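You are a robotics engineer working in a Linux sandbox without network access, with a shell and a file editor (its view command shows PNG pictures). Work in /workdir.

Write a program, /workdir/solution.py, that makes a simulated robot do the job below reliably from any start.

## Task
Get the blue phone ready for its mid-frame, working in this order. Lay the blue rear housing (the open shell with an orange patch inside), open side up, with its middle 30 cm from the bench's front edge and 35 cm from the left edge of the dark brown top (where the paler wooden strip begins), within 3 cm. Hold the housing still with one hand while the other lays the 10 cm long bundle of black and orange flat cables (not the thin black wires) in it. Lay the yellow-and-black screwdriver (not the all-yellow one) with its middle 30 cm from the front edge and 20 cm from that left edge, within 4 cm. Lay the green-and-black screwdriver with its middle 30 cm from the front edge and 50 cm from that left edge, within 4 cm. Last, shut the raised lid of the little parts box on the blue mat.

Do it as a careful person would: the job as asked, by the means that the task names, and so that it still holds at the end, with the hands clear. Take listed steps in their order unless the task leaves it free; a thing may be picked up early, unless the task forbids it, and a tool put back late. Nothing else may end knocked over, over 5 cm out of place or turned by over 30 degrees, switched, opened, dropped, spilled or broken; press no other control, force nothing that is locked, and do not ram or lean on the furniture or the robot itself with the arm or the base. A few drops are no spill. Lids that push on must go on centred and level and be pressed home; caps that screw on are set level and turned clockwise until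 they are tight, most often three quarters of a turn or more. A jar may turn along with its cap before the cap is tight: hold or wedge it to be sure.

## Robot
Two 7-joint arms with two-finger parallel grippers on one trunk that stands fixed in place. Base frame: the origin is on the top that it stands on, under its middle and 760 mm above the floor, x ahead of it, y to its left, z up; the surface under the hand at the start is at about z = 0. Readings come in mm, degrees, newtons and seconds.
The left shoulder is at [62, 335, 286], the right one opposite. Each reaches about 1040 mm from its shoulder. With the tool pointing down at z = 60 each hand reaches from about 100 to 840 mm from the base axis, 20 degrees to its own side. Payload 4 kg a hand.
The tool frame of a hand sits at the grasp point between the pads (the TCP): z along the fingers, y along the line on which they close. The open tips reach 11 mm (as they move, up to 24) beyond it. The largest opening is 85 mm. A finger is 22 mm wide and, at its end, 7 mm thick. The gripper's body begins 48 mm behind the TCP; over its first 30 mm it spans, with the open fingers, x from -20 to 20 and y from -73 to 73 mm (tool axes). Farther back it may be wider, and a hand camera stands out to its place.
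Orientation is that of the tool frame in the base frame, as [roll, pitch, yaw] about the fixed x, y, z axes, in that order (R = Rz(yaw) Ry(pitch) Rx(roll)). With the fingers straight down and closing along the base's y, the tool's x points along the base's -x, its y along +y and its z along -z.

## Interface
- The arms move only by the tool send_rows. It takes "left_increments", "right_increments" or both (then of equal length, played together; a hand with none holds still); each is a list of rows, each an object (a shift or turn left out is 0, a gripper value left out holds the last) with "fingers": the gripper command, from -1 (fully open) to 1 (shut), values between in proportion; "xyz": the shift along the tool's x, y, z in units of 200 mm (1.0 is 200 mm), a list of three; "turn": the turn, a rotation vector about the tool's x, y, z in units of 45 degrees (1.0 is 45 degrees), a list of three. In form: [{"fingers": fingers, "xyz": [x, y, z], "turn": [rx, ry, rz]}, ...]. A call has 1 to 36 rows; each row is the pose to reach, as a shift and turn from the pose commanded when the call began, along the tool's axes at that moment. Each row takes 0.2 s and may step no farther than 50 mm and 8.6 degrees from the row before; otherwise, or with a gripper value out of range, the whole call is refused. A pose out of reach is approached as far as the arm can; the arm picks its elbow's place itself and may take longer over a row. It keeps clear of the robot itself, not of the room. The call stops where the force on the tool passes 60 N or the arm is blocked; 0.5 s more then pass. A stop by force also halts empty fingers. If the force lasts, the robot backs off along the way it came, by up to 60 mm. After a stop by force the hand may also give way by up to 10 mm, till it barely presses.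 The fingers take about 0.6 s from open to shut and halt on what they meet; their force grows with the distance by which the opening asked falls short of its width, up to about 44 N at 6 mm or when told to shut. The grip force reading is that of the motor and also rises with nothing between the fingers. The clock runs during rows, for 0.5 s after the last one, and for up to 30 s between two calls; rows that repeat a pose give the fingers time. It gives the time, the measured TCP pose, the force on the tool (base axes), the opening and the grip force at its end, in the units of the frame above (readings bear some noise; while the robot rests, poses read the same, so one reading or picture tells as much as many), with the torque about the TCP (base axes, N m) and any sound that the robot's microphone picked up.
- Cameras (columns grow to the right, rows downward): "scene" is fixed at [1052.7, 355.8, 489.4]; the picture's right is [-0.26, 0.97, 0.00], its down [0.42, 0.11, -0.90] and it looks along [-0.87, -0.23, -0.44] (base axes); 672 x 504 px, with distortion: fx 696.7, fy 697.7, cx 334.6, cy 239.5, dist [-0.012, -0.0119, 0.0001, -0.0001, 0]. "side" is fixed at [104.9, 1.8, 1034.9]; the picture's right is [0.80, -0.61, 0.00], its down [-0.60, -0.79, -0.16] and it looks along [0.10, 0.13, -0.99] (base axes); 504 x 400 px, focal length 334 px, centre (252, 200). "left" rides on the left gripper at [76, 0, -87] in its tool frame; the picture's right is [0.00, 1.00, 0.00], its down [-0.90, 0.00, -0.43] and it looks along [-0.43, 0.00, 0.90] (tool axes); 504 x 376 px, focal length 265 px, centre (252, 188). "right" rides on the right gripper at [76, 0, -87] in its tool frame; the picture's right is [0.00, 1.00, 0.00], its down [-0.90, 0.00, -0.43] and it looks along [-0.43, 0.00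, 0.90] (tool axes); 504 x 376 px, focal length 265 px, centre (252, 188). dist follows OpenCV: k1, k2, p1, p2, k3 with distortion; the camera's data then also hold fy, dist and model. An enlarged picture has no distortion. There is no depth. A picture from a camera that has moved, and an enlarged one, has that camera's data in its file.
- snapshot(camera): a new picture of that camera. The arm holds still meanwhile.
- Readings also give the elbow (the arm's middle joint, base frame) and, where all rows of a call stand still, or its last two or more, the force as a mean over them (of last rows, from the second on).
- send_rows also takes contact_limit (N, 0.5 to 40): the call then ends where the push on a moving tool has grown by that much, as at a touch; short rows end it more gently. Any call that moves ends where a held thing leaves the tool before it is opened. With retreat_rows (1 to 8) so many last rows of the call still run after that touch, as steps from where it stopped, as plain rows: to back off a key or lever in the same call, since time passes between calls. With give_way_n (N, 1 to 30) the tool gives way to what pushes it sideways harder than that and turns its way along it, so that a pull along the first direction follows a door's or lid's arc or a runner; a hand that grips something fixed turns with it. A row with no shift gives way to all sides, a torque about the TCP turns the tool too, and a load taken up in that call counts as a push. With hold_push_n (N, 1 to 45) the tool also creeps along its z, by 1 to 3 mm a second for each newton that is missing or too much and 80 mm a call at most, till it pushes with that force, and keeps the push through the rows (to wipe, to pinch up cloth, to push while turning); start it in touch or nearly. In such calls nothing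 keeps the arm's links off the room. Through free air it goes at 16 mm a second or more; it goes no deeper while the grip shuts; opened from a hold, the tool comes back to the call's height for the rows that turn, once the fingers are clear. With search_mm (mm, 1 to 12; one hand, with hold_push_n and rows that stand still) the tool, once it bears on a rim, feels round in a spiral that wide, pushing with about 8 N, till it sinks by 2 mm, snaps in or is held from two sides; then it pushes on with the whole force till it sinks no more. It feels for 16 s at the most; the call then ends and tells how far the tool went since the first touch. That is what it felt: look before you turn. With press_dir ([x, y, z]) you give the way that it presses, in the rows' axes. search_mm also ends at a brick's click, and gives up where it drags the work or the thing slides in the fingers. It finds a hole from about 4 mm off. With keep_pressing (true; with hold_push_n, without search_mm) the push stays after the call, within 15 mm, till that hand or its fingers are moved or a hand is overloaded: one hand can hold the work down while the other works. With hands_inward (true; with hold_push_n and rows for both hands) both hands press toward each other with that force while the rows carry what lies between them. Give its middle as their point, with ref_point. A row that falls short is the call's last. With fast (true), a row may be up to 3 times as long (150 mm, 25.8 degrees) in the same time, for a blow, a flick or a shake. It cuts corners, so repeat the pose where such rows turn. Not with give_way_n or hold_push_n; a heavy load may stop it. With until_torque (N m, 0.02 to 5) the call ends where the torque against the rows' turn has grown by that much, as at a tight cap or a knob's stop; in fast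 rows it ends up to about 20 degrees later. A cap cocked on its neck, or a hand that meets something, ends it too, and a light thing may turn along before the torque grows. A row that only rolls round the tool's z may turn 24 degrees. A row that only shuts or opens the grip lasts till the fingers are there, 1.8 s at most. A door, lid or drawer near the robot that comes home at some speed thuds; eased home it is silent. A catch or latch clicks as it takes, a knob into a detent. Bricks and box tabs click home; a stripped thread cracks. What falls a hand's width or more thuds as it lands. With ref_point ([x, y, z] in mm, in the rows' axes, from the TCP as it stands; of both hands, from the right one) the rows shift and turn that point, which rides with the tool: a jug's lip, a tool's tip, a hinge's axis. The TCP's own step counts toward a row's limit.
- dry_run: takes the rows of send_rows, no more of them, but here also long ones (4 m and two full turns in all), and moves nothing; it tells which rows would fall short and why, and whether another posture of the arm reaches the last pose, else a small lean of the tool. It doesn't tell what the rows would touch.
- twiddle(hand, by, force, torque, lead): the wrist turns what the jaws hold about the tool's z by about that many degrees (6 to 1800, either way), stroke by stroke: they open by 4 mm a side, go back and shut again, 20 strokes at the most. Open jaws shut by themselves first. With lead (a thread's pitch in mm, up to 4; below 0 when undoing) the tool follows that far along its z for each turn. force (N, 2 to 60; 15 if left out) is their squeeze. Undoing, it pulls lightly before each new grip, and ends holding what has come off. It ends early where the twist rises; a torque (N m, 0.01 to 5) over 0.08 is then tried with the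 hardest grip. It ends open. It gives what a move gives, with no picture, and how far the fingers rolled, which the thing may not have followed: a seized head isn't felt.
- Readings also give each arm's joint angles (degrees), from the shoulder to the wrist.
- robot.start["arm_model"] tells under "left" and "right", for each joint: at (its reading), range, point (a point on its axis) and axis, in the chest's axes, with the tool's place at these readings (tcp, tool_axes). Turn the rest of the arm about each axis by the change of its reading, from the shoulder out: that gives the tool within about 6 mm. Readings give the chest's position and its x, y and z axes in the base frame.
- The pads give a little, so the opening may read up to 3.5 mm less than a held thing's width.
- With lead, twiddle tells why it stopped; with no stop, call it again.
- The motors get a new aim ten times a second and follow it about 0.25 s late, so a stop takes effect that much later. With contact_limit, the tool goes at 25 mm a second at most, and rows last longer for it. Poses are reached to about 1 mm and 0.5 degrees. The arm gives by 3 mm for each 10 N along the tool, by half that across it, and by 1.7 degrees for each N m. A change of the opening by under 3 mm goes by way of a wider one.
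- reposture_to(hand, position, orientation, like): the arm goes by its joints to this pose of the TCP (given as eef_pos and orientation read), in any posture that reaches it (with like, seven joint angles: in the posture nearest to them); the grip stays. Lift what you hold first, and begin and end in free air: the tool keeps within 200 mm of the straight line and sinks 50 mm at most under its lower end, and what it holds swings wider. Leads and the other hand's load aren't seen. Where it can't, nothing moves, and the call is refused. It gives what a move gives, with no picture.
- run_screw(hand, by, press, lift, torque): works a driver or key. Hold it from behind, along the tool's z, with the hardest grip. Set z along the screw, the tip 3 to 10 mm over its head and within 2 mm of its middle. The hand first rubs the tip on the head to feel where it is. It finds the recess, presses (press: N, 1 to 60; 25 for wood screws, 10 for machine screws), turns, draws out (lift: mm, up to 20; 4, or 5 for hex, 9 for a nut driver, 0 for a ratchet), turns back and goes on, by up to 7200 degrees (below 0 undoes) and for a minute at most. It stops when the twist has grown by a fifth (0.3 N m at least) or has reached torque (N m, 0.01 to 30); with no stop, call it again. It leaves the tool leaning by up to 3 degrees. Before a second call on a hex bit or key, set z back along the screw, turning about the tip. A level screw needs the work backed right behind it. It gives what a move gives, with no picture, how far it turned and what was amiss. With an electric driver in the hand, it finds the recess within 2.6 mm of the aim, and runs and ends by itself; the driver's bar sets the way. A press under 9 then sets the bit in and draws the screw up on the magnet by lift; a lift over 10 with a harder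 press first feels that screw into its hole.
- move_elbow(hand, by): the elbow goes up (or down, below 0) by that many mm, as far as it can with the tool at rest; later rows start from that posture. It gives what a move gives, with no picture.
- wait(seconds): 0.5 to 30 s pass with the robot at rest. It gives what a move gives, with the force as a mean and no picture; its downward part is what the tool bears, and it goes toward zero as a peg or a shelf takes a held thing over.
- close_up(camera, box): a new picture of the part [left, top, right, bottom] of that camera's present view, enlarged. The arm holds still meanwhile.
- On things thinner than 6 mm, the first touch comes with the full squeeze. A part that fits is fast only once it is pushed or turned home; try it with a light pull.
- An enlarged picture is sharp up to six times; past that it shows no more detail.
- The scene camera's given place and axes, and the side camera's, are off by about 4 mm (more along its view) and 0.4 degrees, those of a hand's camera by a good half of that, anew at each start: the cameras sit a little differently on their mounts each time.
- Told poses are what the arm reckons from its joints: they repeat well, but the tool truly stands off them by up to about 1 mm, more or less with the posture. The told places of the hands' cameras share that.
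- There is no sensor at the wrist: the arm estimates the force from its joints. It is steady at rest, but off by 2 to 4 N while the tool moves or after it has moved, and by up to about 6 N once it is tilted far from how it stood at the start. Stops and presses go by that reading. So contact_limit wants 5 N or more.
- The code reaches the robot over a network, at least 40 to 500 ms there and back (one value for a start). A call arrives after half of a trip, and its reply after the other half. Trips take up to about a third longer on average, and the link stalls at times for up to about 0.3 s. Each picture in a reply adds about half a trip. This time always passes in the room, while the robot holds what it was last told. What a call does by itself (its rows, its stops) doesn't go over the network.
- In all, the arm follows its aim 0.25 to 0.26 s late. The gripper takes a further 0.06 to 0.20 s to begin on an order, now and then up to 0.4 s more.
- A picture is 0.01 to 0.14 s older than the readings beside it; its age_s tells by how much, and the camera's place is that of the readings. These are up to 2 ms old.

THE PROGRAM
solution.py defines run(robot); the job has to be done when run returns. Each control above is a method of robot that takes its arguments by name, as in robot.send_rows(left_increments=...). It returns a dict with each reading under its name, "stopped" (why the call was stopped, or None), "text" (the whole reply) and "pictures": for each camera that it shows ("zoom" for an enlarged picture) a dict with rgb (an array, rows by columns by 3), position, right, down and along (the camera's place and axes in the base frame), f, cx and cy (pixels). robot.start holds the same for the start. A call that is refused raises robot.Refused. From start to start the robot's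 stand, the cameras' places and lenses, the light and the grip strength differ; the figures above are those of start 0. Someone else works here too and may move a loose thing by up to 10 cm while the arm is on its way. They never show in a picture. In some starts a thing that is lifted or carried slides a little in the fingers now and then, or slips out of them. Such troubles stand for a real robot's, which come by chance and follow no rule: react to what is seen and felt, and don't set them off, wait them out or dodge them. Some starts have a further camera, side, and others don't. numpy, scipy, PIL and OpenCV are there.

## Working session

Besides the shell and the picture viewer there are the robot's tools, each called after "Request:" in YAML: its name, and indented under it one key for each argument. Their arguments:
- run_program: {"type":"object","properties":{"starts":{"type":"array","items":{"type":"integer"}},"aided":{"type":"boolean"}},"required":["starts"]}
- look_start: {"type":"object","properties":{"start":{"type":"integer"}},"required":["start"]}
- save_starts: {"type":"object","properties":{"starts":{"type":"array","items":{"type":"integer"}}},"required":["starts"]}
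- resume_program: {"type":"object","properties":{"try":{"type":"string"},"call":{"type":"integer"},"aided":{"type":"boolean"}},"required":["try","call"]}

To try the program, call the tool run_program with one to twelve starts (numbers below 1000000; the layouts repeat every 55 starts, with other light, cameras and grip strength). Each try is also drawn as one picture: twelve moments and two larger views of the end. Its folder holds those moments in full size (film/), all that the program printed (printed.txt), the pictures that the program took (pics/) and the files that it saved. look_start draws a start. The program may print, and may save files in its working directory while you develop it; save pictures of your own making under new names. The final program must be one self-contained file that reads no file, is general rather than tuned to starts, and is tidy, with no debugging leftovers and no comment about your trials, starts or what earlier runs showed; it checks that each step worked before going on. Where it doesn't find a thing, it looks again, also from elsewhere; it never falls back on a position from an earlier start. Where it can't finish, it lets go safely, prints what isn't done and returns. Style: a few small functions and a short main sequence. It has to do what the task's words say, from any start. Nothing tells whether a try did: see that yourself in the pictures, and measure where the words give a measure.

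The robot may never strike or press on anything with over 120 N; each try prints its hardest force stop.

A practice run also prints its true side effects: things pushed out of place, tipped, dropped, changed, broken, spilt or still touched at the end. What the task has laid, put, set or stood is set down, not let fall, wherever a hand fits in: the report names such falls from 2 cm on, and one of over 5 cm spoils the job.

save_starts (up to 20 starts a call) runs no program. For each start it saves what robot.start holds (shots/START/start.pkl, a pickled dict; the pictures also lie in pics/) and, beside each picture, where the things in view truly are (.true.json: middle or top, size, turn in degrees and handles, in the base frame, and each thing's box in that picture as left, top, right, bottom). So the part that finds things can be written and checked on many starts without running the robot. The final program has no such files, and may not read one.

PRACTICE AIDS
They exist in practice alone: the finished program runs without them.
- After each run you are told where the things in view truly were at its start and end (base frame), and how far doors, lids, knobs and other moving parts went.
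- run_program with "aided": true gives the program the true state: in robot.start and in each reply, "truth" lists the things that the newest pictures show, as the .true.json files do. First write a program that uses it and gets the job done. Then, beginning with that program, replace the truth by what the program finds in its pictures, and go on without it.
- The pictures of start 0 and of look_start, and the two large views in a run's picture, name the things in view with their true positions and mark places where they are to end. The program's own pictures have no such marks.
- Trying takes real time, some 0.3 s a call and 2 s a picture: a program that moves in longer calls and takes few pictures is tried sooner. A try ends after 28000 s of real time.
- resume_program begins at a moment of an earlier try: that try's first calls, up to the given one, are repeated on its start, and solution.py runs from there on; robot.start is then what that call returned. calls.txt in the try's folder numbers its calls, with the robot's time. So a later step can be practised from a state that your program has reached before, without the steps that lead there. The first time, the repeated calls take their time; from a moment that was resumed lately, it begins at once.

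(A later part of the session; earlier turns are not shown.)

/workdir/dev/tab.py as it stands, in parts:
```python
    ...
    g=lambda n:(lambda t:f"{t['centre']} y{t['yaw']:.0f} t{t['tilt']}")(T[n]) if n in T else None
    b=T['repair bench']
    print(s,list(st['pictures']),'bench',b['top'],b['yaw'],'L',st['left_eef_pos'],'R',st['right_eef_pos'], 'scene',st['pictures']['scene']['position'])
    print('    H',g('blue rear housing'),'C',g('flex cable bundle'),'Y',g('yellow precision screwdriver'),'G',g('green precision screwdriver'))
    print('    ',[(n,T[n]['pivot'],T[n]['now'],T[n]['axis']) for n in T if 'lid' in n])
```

View /workdir/v/a.png

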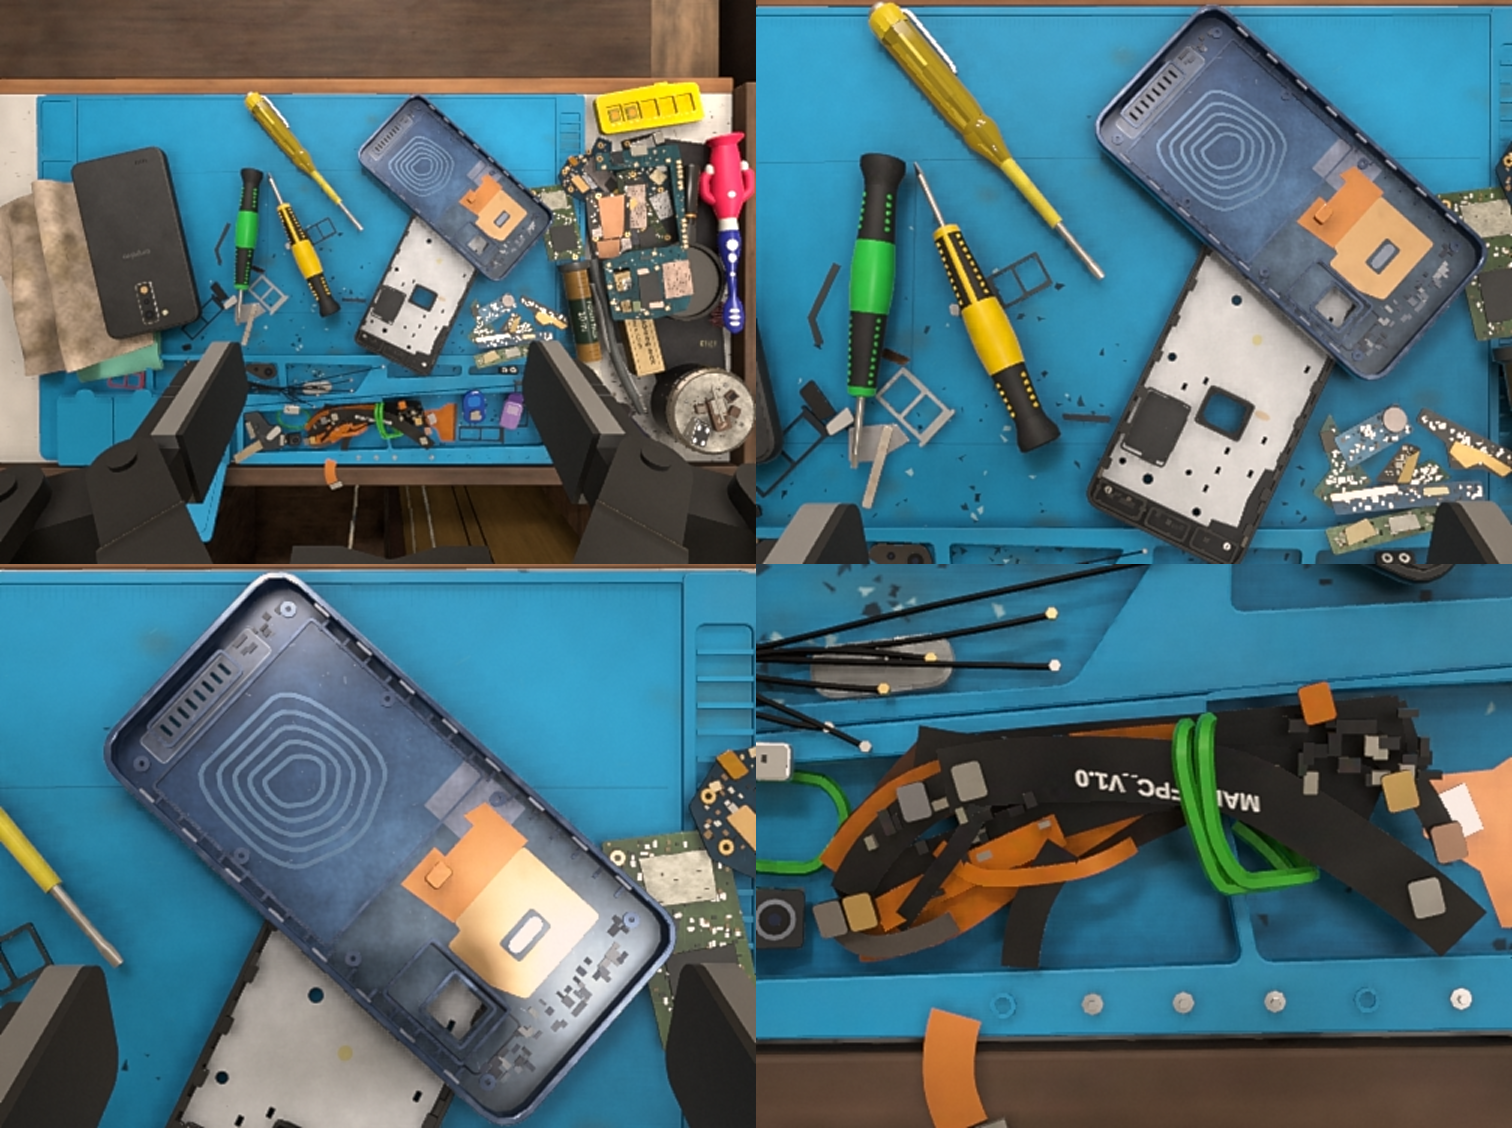

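View /workdir/v/b.png

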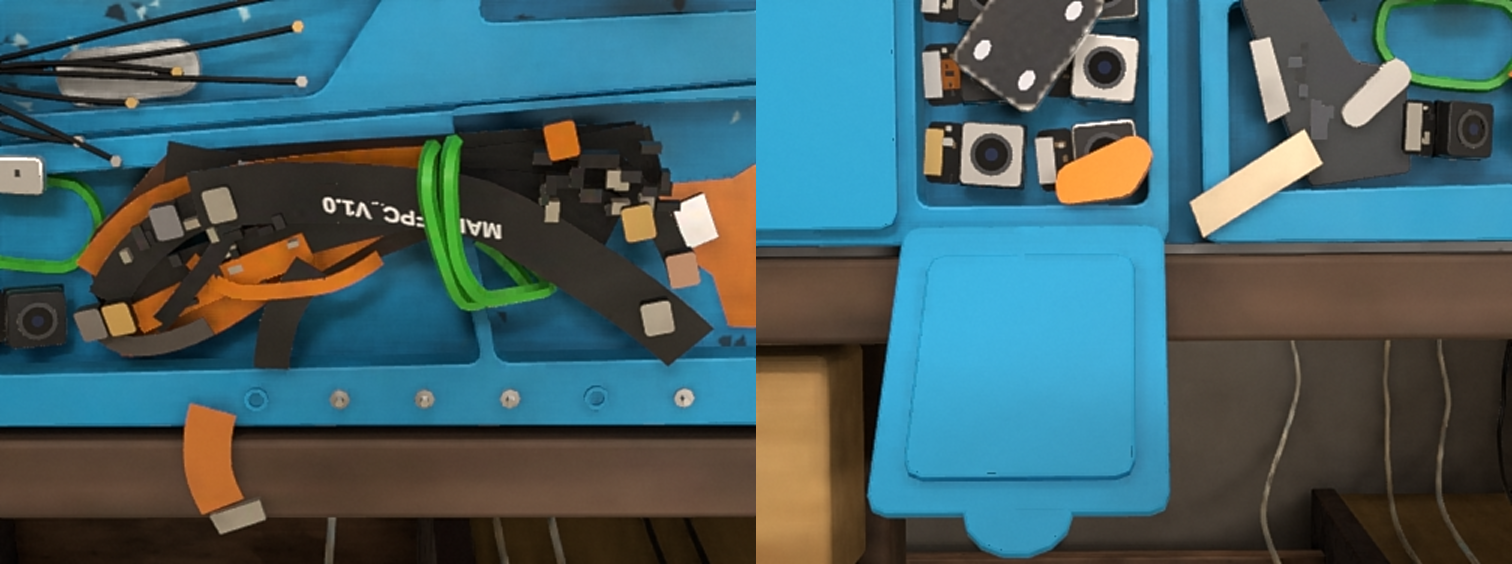

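```bash
cd /workdir; python3 -c "
import pickle,cv2,numpy as np
from scipy.spatial.transform import Rotation as Rot
ims=[]
for s in range(40):
    st=pickle.load(open(f'shots/{s}/start.pkl','rb'))
    p=st['pictures']['right']
    ims.append(cv2.resize(p['rgb'][...,::-1],(252,188),interpolation=cv2.INTER_AREA))
    if s<12:
      for h in ('left','right'):
        p=st['pictures'][h]
        R=Rot.from_euler('xyz',st[h+'_orientation'],degrees=True)
        print(s,h,np.round(R.inv().apply(p['position']-st[h+'_eef_pos']),1),np.round(R.inv().apply(p['along']),3),np.round(R.inv().apply(p['right']),3),p['f'],p['cx'],p['cy'],p.get('dist'),p['rgb'].shape,st[h+'_joint angles'])
cv2.imwrite('v/a.png',np.vstack([np.hstack(ims[i:i+6]) for i in range(0,36,6)]))
"
```

```text
0 left [ 76.7   0.5 -87.8] [-0.428  0.001  0.904] [ 0.001  1.    -0.001] 265.4 252.0 188.0 None (376, 504, 3) [26.8, 24.7, 53.8, 96.5, -21.1, 69.6, -148.0]
0 right [ 76.2  -0.5 -86.6] [-0.428  0.002  0.904] [ 0.002  1.    -0.001] 265.4 252.0 188.0 None (376, 504, 3) [25.3, 28.0, -16.2, 80.6, 7.9, 72.6, 137.8]
1 left [ 77.2  -0.1 -87.8] [-0.431  0.     0.902] [ 0.  1. -0.] 265.4 252.0 188.0 None (376, 504, 3) [23.1, 25.5, 40.8, 90.5, -17.3, 70.6, -159.3]
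1 right [ 76.2  -0.4 -86.5] [-0.432  0.     0.902] [0.001 1.    0.   ] 265.4 252.0 188.0 None (376, 504, 3) [10.8, 24.9, -30.2, 85.3, 12.7, 73.1, 137.6]
2 left [ 74.2   0.2 -87.9] [-0.43  -0.     0.903] [-0.002  1.    -0.001] 265.4 252.0 188.0 None (376, 504, 3) [12.0, 29.9, 46.8, 81.4, -21.8, 78.0, -144.5]
2 right [ 75.2   0.7 -86.2] [-0.43   0.     0.903] [-0.002  1.    -0.001] 265.4 252.0 188.0 None (376, 504, 3) [19.9, 26.3, -21.5, 81.7, 9.7, 73.7, 137.9]
3 left [ 74.1  -0.2 -87.9] [-0.43   0.001  0.903] [-0.     1.    -0.002] 265.4 252.0 188.0 None (376, 504, 3) [-2.8, 35.2, 35.7, 83.4, -21.3, 68.2, -138.5]
3 right [ 75.1   1.  -86.1] [-0.43   0.     0.903] [-0.001  1.    -0.001] 265.4 252.0 188.0 None (376, 504, 3) [42.6, 20.2, -3.3, 84.9, 1.2, 75.0, 133.9]
4 left [ 74.5   0.3 -87.4] [-0.43   0.001  0.903] [ 0.001  1.    -0.   ] 265.4 252.0 188.0 None (376, 504, 3) [34.1, 31.3, 66.5, 96.5, -30.1, 72.3, -141.1]
4 right [ 75.6   0.8 -86.2] [-0.431  0.001  0.902] [ 0.001  1.    -0.001] 265.4 252.0 188.0 None (376, 504, 3) [18.7, 28.4, -22.8, 87.0, 11.5, 66.9, 136.4]
5 left [ 76.7   0.8 -87.6] [-0.43   0.002  0.903] [ 0.001  1.    -0.001] 265.4 252.0 188.0 None (376, 504, 3) [-44.1, 34.9, -71.7, 94.6, 34.1, 75.7, 146.6]
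5 right [ 76.2  -0.3 -86.5] [-0.431  0.001  0.902] [-0.     1.    -0.001] 265.4 252.0 188.0 None (376, 504, 3) [7.5, 23.0, -32.7, 84.4, 12.5, 76.3, 138.9]
6 left [ 75.8  -1.5 -87.6] [-0.431  0.001  0.902] [ 0.     1.    -0.001] 265.4 252.0 188.0 None (376, 504, 3) [31.3, 31.1, 70.6, 88.6, -29.5, 81.3, -138.7]
6 right [ 74.9  -0.5 -86.1] [-0.431  0.001  0.902] [ 0.001  1.    -0.001] 265.4 252.0 188.0 None (376, 504, 3) [26.3, 30.8, -16.2, 83.6, 8.9, 66.8, 136.2]
7 left [ 75.2  -1.4 -87.6] [-0.43   0.002  0.903] [ 0.002  1.    -0.001] 265.4 252.0 188.0 None (376, 504, 3) [36.2, 37.3, 66.9, 93.5, -35.7, 73.4, -142.8]
7 right [ 75.2  -0.1 -86.1] [-0.43   0.001  0.903] [0.002 1.    0.   ] 265.4 252.0 188.0 None (376, 504, 3) [34.8, 15.5, -8.3, 88.6, 2.3, 76.1, 136.6]
8 left [ 75.2   1.5 -87.9] [-0.43   0.001  0.903] [ 0.001  1.    -0.001] 265.4 252.0 188.0 None (376, 504, 3) [40.0, 21.7, 68.2, 99.5, -20.9, 73.2, -147.0]
8 right [ 76.5   0.5 -86.5] [-0.43   0.001  0.903] [ 0.001  1.    -0.   ] 265.4 252.0 188.0 None (376, 504, 3) [14.1, 25.3, -28.0, 81.7, 11.9, 76.0, 137.3]
9 left [ 76.8   0.5 -87.8] [-0.431  0.     0.903] [-0.002  1.    -0.001] 265.4 252.0 188.0 None (376, 504, 3) [-6.6, 32.5, 32.1, 82.8, -17.7, 69.7, -139.3]
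9 right [ 76.7  -0.3 -86.3] [-0.431 -0.001  0.902] [-0.002  1.    -0.   ] 265.4 252.0 188.0 None (376, 504, 3) [45.4, 25.1, -2.6, 88.6, 1.2, 66.3, 131.8]
10 left [ 74.3   0.2 -87.7] [-0.431  0.001  0.902] [ 0.     1.    -0.001] 265.4 252.0 188.0 None (376, 504, 3) [29.6, 30.3, 60.9, 96.9, -28.0, 69.7, -142.0]
10 right [ 74.9   0.9 -86.5] [-0.431  0.     0.903] [ 0.  1. -0.] 265.4 252.0 188.0 None (376, 504, 3) [38.8, 18.8, -6.4, 88.9, 2.3, 72.3, 134.4]
11 left [ 75.2   0.9 -87.3] [-0.431  0.001  0.902] [ 0.001  1.    -0.001] 265.4 252.0 188.0 None (376, 504, 3) [20.3, 28.0, 48.7, 82.9, -21.1, 78.6, -150.7]
11 right [ 76.1   0.4 -86.3] [-0.431  0.002  0.902] [ 0.001  1.    -0.002] 265.4 252.0 188.0 None (376, 504, 3) [29.1, 30.2, -13.1, 80.4, 6.9, 70.1, 137.1]
```

View /workdir/v/a.png

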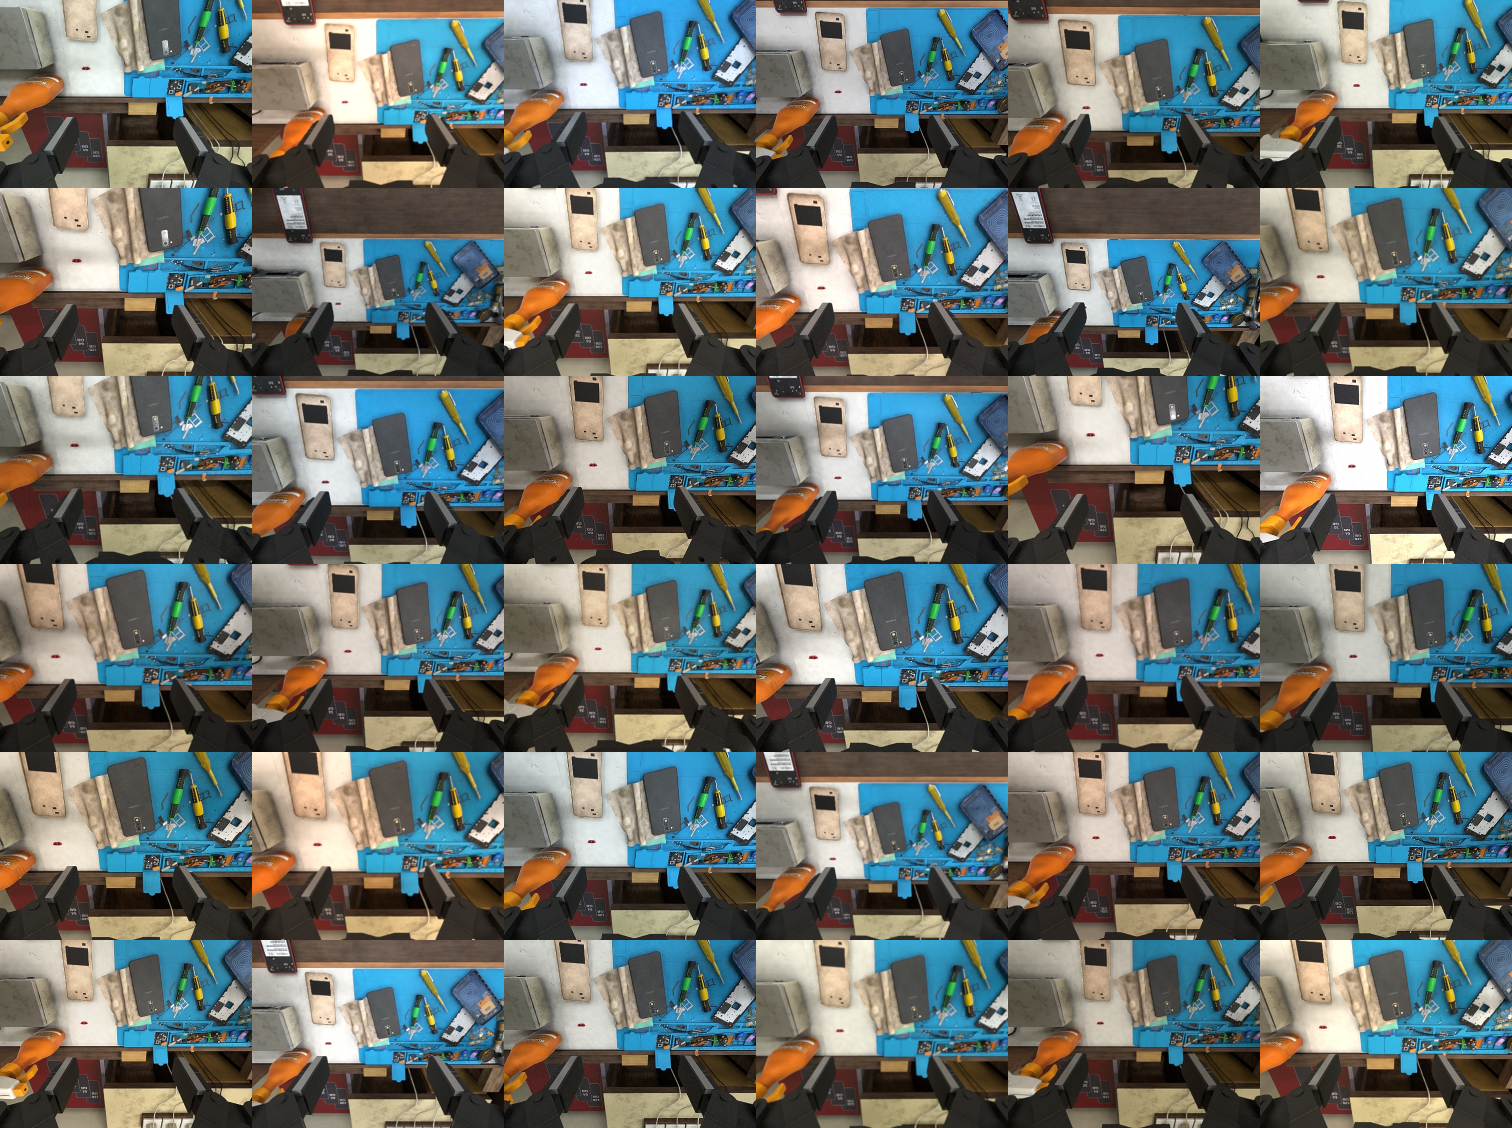

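```bash
cd /workdir; cat > dev/kin.py <<'E'
import pickle, numpy as np
from scipy.spatial.transform import Rotation as Rot
from scipy.optimize import least_squares
ST=pickle.load(open('/workdir/shots/0/start.pkl','rb'))
CH=np.array(ST['chest position'])
def fk(side,q):
    m=ST['arm_model'][side]
    R=np.eye(3); t=np.zeros(3); pts=[]
    for a,p,q0,qi in zip(m['axis'],m['point'],m['at'],q):
        a=np.array(a);p=np.array(p)
        pts.append(R@p+t+CH)
        Ri=Rot.from_rotvec(a/np.linalg.norm(a)*np.radians(qi-q0)).as_matrix()
        t=t+R@(p-Ri@p); R=R@Ri
    return R@np.array(m['tcp'])+t+CH, R@np.array(m['tool_axes']).T, np.array(pts)
def att(h,lean=(0,0)):
    return Rot.from_rotvec([-lean[1],lean[0],0],degrees=True)*Rot.from_euler('xz',[180,h],degrees=True)
def ik(side,p,R,q0=None):
    Rm=R.as_matrix()
    if q0 is None:
        sh=np.array([60,330 if side=='left' else -330]); w=np.array(p)-310*Rm[:,2]
        az=np.degrees(np.arctan2(w[1]-sh[1],w[0]-sh[0])); sg=-1 if side=='left' else 1
        h=np.degrees(np.arctan2(Rm[1,0],Rm[0,0]))
        q0=[sg*az,30,0,90,0,60,sg*((h-az+180)%360-180)]
    def res(q):
        a,B,_=fk(side,q)
        return np.r_[a-p,300*Rot.from_matrix(B@Rm.T).as_rotvec(),0.02*q[2]]
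    s=least_squares(res,q0)
    return s.x,np.abs(s.fun[:6]).max()
if __name__=='__main__':
    print(fk('left',[38.5, 38.9, 47.5, 84.2, -23.9, 94.5, -168.1])[0],'430.8 229.7 219')
    d=lambda a:np.array([np.cos(np.radians(a)),np.sin(np.radians(a))])
    for G in ([140,110],[190,60],[240,60]):
      for u in (0,-20,-35,-50):
        q,e=ik('right',np.r_[G+70*d(u),20],att(u+180,45*d(u)))
        c=G-20*d(u); r=c-[62,335]; r=r/np.linalg.norm(r)
        q2,e2=ik('left',np.r_[c,20],att(u+180,r*(9 if G[0]==140 else 0)))
        print(G,u,'hold',q.round(),round(e,1),'lay',q2.round(),round(e2,1))
E
python3 dev/kin.py
python3 -c "
import pickle,cv2,numpy as np
from scipy.spatial.transform import Rotation as Rot
ims=[]
for s in range(12):
    st=pickle.load(open(f'shots/{s}/start.pkl','rb'))
    p=st['pictures']['left']
    R=Rot.from_euler('xyz',st['left_orientation'],degrees=True)
    im=cv2.resize(p['rgb'][200:330,90:414,::-1],None,fx=1.5,fy=1.5,interpolation=cv2.INTER_CUBIC)
    for x in (-11,11):
      for y in (-42.5,42.5):
        d=st['left_eef_pos']+R.apply([x,y,11])-p['position']
        u=p['cx']+p['f']*d@p['right']/(d@p['along']);v=p['cy']+p['f']*d@p['down']/(d@p['along'])
        cv2.circle(im,(int((u-90)*1.5),int((v-200)*1.5)),2,(0,0,255),-1)
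    ims.append(im)
cv2.imwrite('v/a.png',np.vstack([np.hstack(ims[i:i+3]) for i in range(0,12,3)]))
"
```

```text
[430.67803931 229.88639995 219.43585721] 430.8 229.7 219
[140, 110] 0 hold [ 50.  62.  -0.  78. -34.  75. 150.] 0.0 lay [ 75.  33.  -0. 138.   0.  17. 105.] 0.0
[140, 110] -20 hold [ 44.  56.   0.  97. -47.  60. 153.] 0.0 lay [ 74.  33.  -0. 140.   1.  16. 126.] 0.0
[140, 110] -35 hold [ 41.  53.   0. 112. -62.  51. 160.] 0.0 lay [ 73.  33.  -0. 140.   1.  16. 142.] 0.0
[140, 110] -50 hold [ 39.  51.   0. 126. -86.  45. 175.] 0.0 lay [ 72.  33.   0. 141.   1.  15. 158.] 0.0
[190, 60] 0 hold [ 43.  62.   0.  78. -30.  77. 154.] 0.0 lay [ 68.  33.   0. 136.  -0.  11. 112.] 0.0
[190, 60] -20 hold [ 36.  57.  -0.  96. -41.  64. 155.] 0.0 lay [ 67.  33.  -0. 137.  -0.  10. 133.] 0.0
[190, 60] -35 hold [ 31.  53.   0. 110. -53.  54. 160.] 0.0 lay [ 66.  33.  -0. 137.  -0.  10. 149.] 0.0
[190, 60] -50 hold [ 28.  51.   0. 123. -73.  46. 172.] 0.0 lay [ 65.  33.  -0. 138.  -0.  10. 165.] 0.0
[240, 60] 0 hold [ 40.  66.   0.  68. -27.  84. 153.] 0.0 lay [ 59.  34.  -0. 132.  -0.  14. 121.] 0.0
[240, 60] -20 hold [ 33.  59.  -0.  87. -37.  70. 152.] 0.0 lay [ 58.  34.  -0. 132.  -0.  14. 142.] 0.0
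[240, 60] -35 hold [ 28.  55.   0. 101. -47.  59. 155.] 0.0 lay [ 57.  34.  -0. 133.  -0.  13. 158.] 0.0
[240, 60] -50 hold [ 25.  52.   0. 115. -63.  50. 163.] 0.0 lay [ 57.  34.  -0. 133.  -0.  13. 174.] 0.0
```

View /workdir/v/a.png

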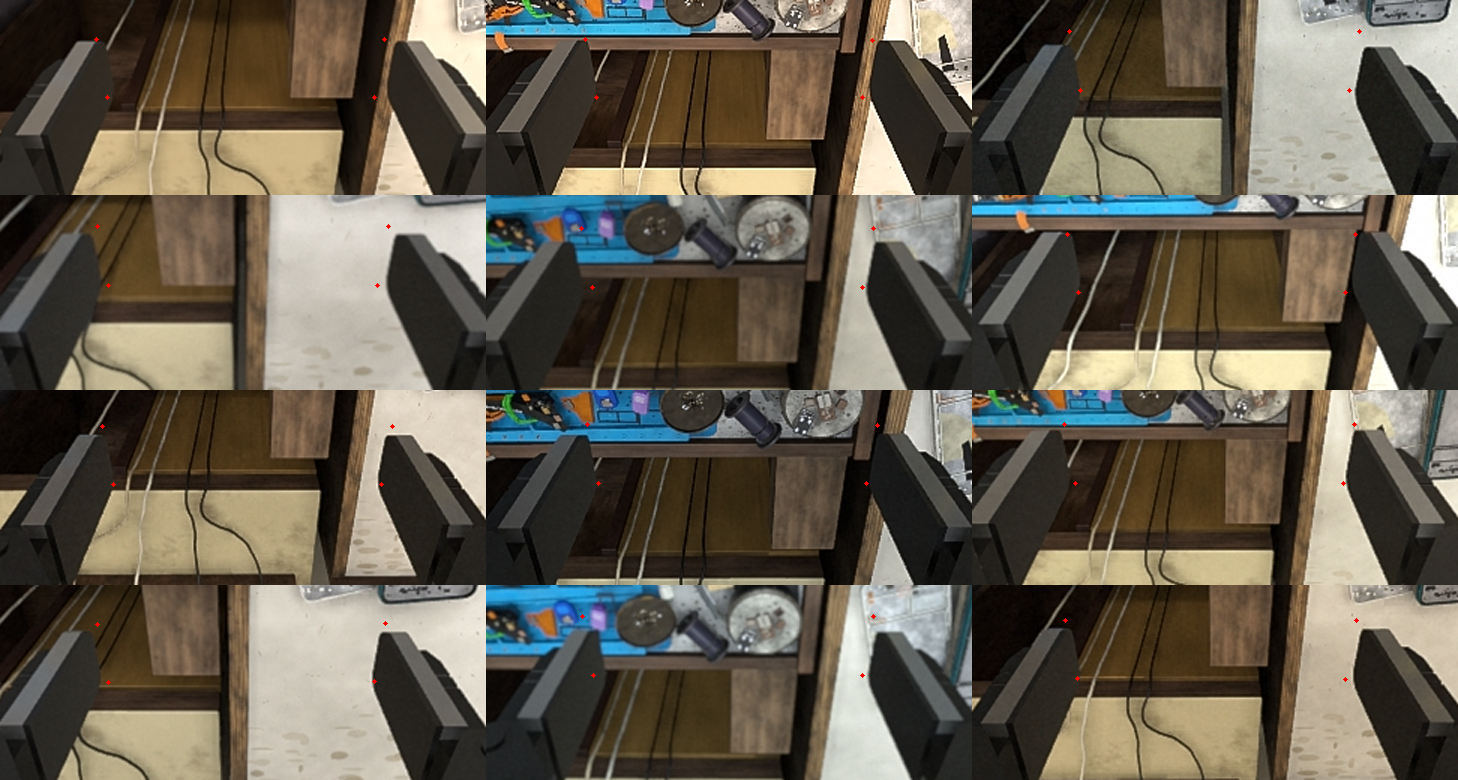

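```bash
cd /workdir; cat > dev/base.py <<'E'
import numpy as np, cv2, pickle
from scipy.spatial.transform import Rotation as Rot

UP = np.array([0.0, 0.0, 1.0])
WRIST = 310.0

def wrap(a): return (a + 180.0) % 360.0 - 180.0
def unit(a): return np.array([np.cos(np.radians(a)), np.sin(np.radians(a)), 0.0])
def bearing(v): return np.degrees(np.arctan2(v[1], v[0]))
def attitude(heading, lean):
    return Rot.from_rotvec(np.cross(UP, lean), degrees=True) * Rot.from_euler('xz', [180, heading], degrees=True)
def tip_reach(w): return 11.0 + 13.0 * (1 - (w / 85.0) ** 2.4)

class Hand:
    def __init__(s, robot, side):
        s.robot, s.side = robot, side
        s.shoulder = np.add(robot.start['arm_model'][side]['point'][1], robot.start['chest position'])
        s.sign = -1 if side == 'left' else 1
        s.fingers = -1.0
        s.read(robot.start)
    def read(s, o):
        s.pos = np.array(o[s.side + '_eef_pos'], float)
        s.rot = Rot.from_euler('xyz', o[s.side + '_orientation'], degrees=True)
        s.width = o[s.side + '_gripper_width']; s.q = o[s.side + '_joint angles']
        back = -s.rot.apply(UP)
        s.lean = unit(bearing(back)) * np.degrees(np.arccos(min(1.0, back[2])))
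        h = bearing((attitude(0, s.lean) * attitude(0, 0 * UP).inv()).inv().apply(s.rot.apply([1, 0, 0])))
        guess = s.azimuth(s.pos, s.lean) + s.sign * s.q[6]
        s.heading = guess + wrap(h - guess)
    def wrist(s, pos, lean):
        return pos - WRIST * attitude(0, lean).apply(UP) - s.shoulder
    def azimuth(s, pos, lean): return bearing(s.wrist(pos, lean))
    def eased(s, pos, lean):
        out = unit(s.azimuth(pos, lean))
        for _ in range(160):
            r = np.linalg.norm(s.wrist(pos, lean))
            if 272 <= r <= 705: break
            lean = lean + out * (0.25 if r < 272 else -0.25)
        return lean
    def send(s, poses, **kw):
        for i in range(0, len(poses), 20):
            inv = s.rot.inv()
            rows = [dict(fingers=s.fingers, xyz=list(inv.apply(p - s.pos) / 200), turn=list((inv * r).as_rotvec(degrees=True) / 45)) for p, r in poses[i:i + 20]]
            o = s.robot.send_rows(**{s.side + '_increments': rows}, **kw)
            s.read(o); s.last = o
            if o['stopped']: break
        extra = [l for l in o['text'].split('\n') if not l.startswith(('left_', 'right_', 'chest', 'clock')) and 'joints allow' not in l]
        print(f"{o['clock']:.0f}", s.side, 'to', np.round(poses[-1][0], 1), 'at', s.pos, f'h{s.heading:.0f}', s.lean[:2].round(), 'F', o[s.side + '_force'], 'w', s.width, 'q', np.round(s.q).astype(int), o['stopped'], extra)
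        return o
    def move(s, pos, heading=None, lean=0 * UP, step=35.0, **kw):
        pos = np.array(pos, float)
        lean = s.eased(pos, lean)
        az = s.azimuth(pos, lean)
        heading = s.heading if heading is None else az + wrap(heading - az)
        n = int(max(np.linalg.norm(pos - s.pos) / step, (abs(heading - s.heading) + np.linalg.norm(lean - s.lean)) / 6.5)) + 1
        poses = []
        for t in np.linspace(0, 1, n + 1)[1:]:
            p = s.pos + t * (pos - s.pos)
            poses.append((p, attitude(s.heading + t * (heading - s.heading), s.eased(p, s.lean + t * (lean - s.lean)))))
        return s.send(poses + poses[-1:], **kw)
    def shift(s, d, step=20.0, **kw):
        n = int(np.linalg.norm(d) / step) + 1
        return s.send([(s.pos + np.multiply(d, k / n), s.rot) for k in range(1, n + 1)], **kw)
    def jaws(s, w):
        s.fingers = float(np.clip(1 - w / 42.5, -1, 1))
        return s.send([(s.pos, s.rot)] * 4)
    def snap(s):
        return s.robot.snapshot(camera=s.side)
E
cat > dev/e2.py <<'E'
def truth(robot, name):
    return [t for t in robot.snapshot(camera='side')['truth'] if t['name'] == name][0]

def run(robot):
    L, R = Hand(robot, 'left'), Hand(robot, 'right')
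    T = {t['name']: t for t in robot.start['truth']}
    b = T['repair bench']['top']; G = np.array([b[0] - 54, b[1] + 292, 0.0])
    L.move((400, 520, 300), 60)
    R.move((380, 100, 250), 0)
    R.snap()
    R.move((250, 100, 250), 0, 15 * unit(0)); R.snap()
    # finger length
    for w in (85, 75, 40, 0):
        R.jaws(w)
        R.move(G + [30, 0, 35], 0)
        R.shift(-30 * UP, 1.5, contact_limit=6)
        print(robot.wait(seconds=0.5)['text'].replace('\n', ' | ')[200:420])
        R.shift(20 * UP)
    R.jaws(85)
    t = T['blue rear housing']; c = np.array(t['centre']) - 18 * unit(t['yaw']); c[2] = 0
    R.move(c + 110 * UP, t['yaw']); R.snap()
    R.move(c + 35 * UP, t['yaw']); R.snap()
    R.shift(-30 * UP, 1.5, contact_limit=6)
    R.shift(5.5 * UP); R.jaws(0); R.snap()
    R.shift(40 * UP); R.snap()
    u = unit(-15)
    R.move(G - 18 * u + 55 * UP, -15)
    R.shift(-28 * UP); R.shift(-20 * UP, 1.5, contact_limit=6)
    R.jaws(85); R.shift(100 * UP); R.snap()
    print(truth(robot, 'blue rear housing'))
    R.move(G + 70 * u + 80 * UP, 165, 45 * u); R.snap(); robot.snapshot(camera='scene')
    R.move(G + 70 * u + 45 * UP, 165, 45 * u); R.snap()
    R.shift(-40 * UP, 1.5, contact_limit=6)
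    R.shift(5 * UP); R.jaws(0); R.snap(); robot.snapshot(camera='scene')
    print(truth(robot, 'blue rear housing'))
    t = T['flex cable bundle']; c = np.array(t['centre']); c[2] = 0
    L.move(c + 130 * UP, t['yaw']); L.snap()
    L.jaws(48)
    L.move(c + 50 * UP, t['yaw']); L.snap()
    L.shift(-40 * UP, 1.5, contact_limit=6); L.snap()
    L.shift(4 * UP); L.jaws(0); L.snap()
    L.shift(40 * UP); L.snap()
    print(truth(robot, 'flex cable bundle'))
    v = unit(75)
    L.move(G + 130 * u + 190 * v + 70 * UP, 150)
    L.move(G - 15 * u + 100 * v + 65 * UP, 165)
    L.move(G - 15 * u + 55 * UP, 165); L.snap(); robot.snapshot(camera='scene'); robot.snapshot(camera='side')
    L.shift(-45 * UP, 1.5, contact_limit=6); L.snap(); R.snap()
    L.jaws(L.width + 14); L.shift(80 * UP); L.snap()
    print(truth(robot, 'flex cable bundle')); print(truth(robot, 'blue rear housing'))
E
cat dev/base.py dev/e2.py > solution.py
```

```text
(no output)
```

Request:
run_program:
  starts: [0]
  aided: true

```text
start 0: the program ran to its end; ended at 140 s after 86 calls; force stops 0; side effects: housing is still touched; picture: runs/004_start0/film.png
truly, at the start (base frame, mm): blue rear housing middle [326.0, 290.0, 10.0], turned 48.0 degrees; repair bench top [194.0, -182.0, 0.0], turned -90.0 degrees; flex cable bundle middle [518.0, 222.0, 12.0], turned 93.0 degrees; yellow precision screwdriver middle [371.0, 165.0, 10.0], turned -156.0 degrees; green precision screwdriver middle [375.0, 121.0, 10.0], turned -6.0 degrees; left mat lid middle [569.0, 85.0, 29.0], turned to 142.0 degrees (shut 0.0, open 142.0); alcohol spray bottle trigger middle [510.0, -214.0, 180.0], turned to -0.0 degrees (shut 0.0, open 20.0); earpiece speaker middle [516.0, 468.0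, 33.0], turned -19.0 degrees; small shield can middle [499.0, 473.0, 28.0], turned -78.0 degrees; earpiece speaker middle [515.0, 470.0, 29.0], turned -29.0 degrees; rusty vibration motor middle [496.0, 484.0, 30.0], turned -163.0 degrees; syringe cap middle [478.0, 400.0, 12.0], turned -90.0 degrees; small shield can middle [489.0, 496.0, 28.0], turned -48.0 degrees; burnt flux tin middle [509.0, 379.0, 12.0], turned -90.0 degrees; small shield can middle [501.0, 499.0, 28.0], turned -24.0 degrees; solder wire spool middle [525.0, 430.0, 14.0], turned -138.0 degrees
truly, at the end (base frame, mm): blue rear housing middle [140.0, 111.0, 4.0], turned -15.0 degrees; repair bench top [194.0, -182.0, 0.0], turned -90.0 degrees; flex cable bundle middle [133.0, 122.0, 8.0], turned 158.0 degrees; yellow precision screwdriver middle [371.0, 165.0, 10.0], turned -156.0 degrees; green precision screwdriver middle [375.0, 121.0, 10.0], turned -6.0 degrees; left mat lid middle [569.0, 85.0, 29.0], turned to 142.0 degrees (shut 0.0, open 142.0); yellow tester screwdriver middle [308.0, 171.0, 9.0], turned 40.0 degrees; thin grey flex strip middle [370.0, 100.0, 3.0], turned -16.0 degrees; dark grey phone middle [370.0, 34.0, 9.0], turned 13.0 degrees; black SIM tray middle [361.0, 180.0, 3.0], turned 118.0 degrees; microphone piece middle [392.0, 130.0, 3.0], turned 68.0 degrees; black sensor piece middle [410.0, 98.0, 3.0], turned 36.0 degrees; small steel clip middle [419.0, 108.0, 4.0], turned 133.0 degrees; silver SIM tray middle [412.0, 138.0, 3.0], turned -134.0 degrees; long black SIM tray middle [432.0, 84.0, 3.0], turned -45.0 degrees; shield plate middle [426.0, 122.0, 3.0], turned 107.0 degrees
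truly, parts that move: left mat lid turns from 0 (shut) to 142 (open) degrees: 142 at the start, 142 to 142 on the way, 142 at the end; alcohol spray bottle trigger turns from 0 (shut) to 20 (open) degrees: -0 at the start, -0 to -0 on the way, -0 at the end; right mat lid turns from 0 (shut) to 142 (open) degrees: -0 at the start, -0 to -0 on the way, -0 at the end; middle mat lid turns from 0 (shut) to 142 (open) degrees: -0 at the start, -0 to -0 on the way, -0 at the end
.] F [-0.5, 0.2, 0.6] w 48.3 q [ 28  42  23 101 -24  41 -85] None []
107 left to [519.  221.8   9.8] at [519.3 221.6  29.3] h93 [-0.  0.] F [-0.7, 0.5, 2.3] w 48.3 q [ 27  44  22 102 -25  38 -84] stopped in row 17 (left hand): the force on the tool changed by as much as was asked; the commanded pose now lies on the row's line, as far along as the tool got ["stopped in row 17 (left hand): the force on the tool changed by as much as was asked; the commanded pose now lies on the row's line, as far along as the tool got"]
108 left to [519.3 221.6  33.3] at [518.4 221.9  33.1] h93 [-0.  0.] F [0.8, 0.4, -1.4] w 48.3 q [ 27  44  22 102 -24  39 -84] None []
110 left to [518.4 221.9  33.1] at [519.6 221.7  34.6] h93 [-0.  0.] F [1.5, 0.9, 0.8] w 25.5 q [ 27  44  22 102 -24  39 -85] None []
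112 left to [519.6 221.7  74.6] at [518.7 221.5  73.5] h93 [-0.  0.] F [0.5, 0.6, -2.6] w 25.5 q [ 29  40  24 101 -22  44 -86] None []
{'name': 'flex cable bundle', 'centre': [526.0, 220.0, 50.0], 'size': [104.0, 40.0, 8.0], 'yaw': 88.0, 'tilt': 6, 'foot_top_z': [40.0, 59.0]}
115 left to [314.7 259.9  70. ] at [314.7 258.8  69.9] h150 [ 0. -0.] F [0.6, -0.6, 0.0] w 25.5 q [  45   25   39  139  -38   26 -124] None []
129 left to [151.4 210.5  65. ] at [151.3 210.6  64.9] h-195 [ 12. -17.] F [0.4, 0.3, -1.7] w 24.8 q [ 13  42 -56 139  41  47  90] None []
130 left to [125.5 113.9  55. ] at [125.4 113.6  55.3] h-195 [ 1. -5.] F [0.0, 0.7, -1.2] w 24.5 q [ 37  35 -50 139  52  33  65] None []
135 left to [125.4 113.6  10.3] at [125.3 113.5  36.4] h-195 [ 1. -5.] F [0.4, 0.5, 0.1] w 24.5 q [ 41  38 -44 140  58  30  60] stopped in row 16 (left hand): the force on the tool changed by as much as was asked; the commanded pose now lies on the row's line, as far along as the tool got ["stopped in row 16 (left hand): the force on the tool changed by as much as was asked; the commanded pose now lies on the row's line, as far along as the tool got"]
137 left to [125.3 113.5  36.4] at [125.3 113.5  36.4] h-195 [ 1. -5.] F [-0.1, 0.3, 0.2] w 38.8 q [ 41  38 -44 140  58  30  60] None []
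139 left to [125.3 113.5 116.4] at [124.8 113.5 116.9] h-195 [ 1. -5.] F [1.0, 1.1, -1.8] w 38.8 q [ 23  28 -66 135  35  45  80] None []
{'name': 'flex cable bundle', 'centre': [133.0, 122.0, 8.0], 'size': [104.0, 40.0, 8.0], 'yaw': 158.0, 'tilt': 3, 'foot_top_z': [1.0, 14.0]}
{'name': 'blue rear housing', 'centre': [140.0, 111.0, 4.0], 'size': [154.0, 75.0, 8.0], 'yaw': -15.0, 'tilt': 0, 'foot_top_z': [0.0, 8.0]}
```

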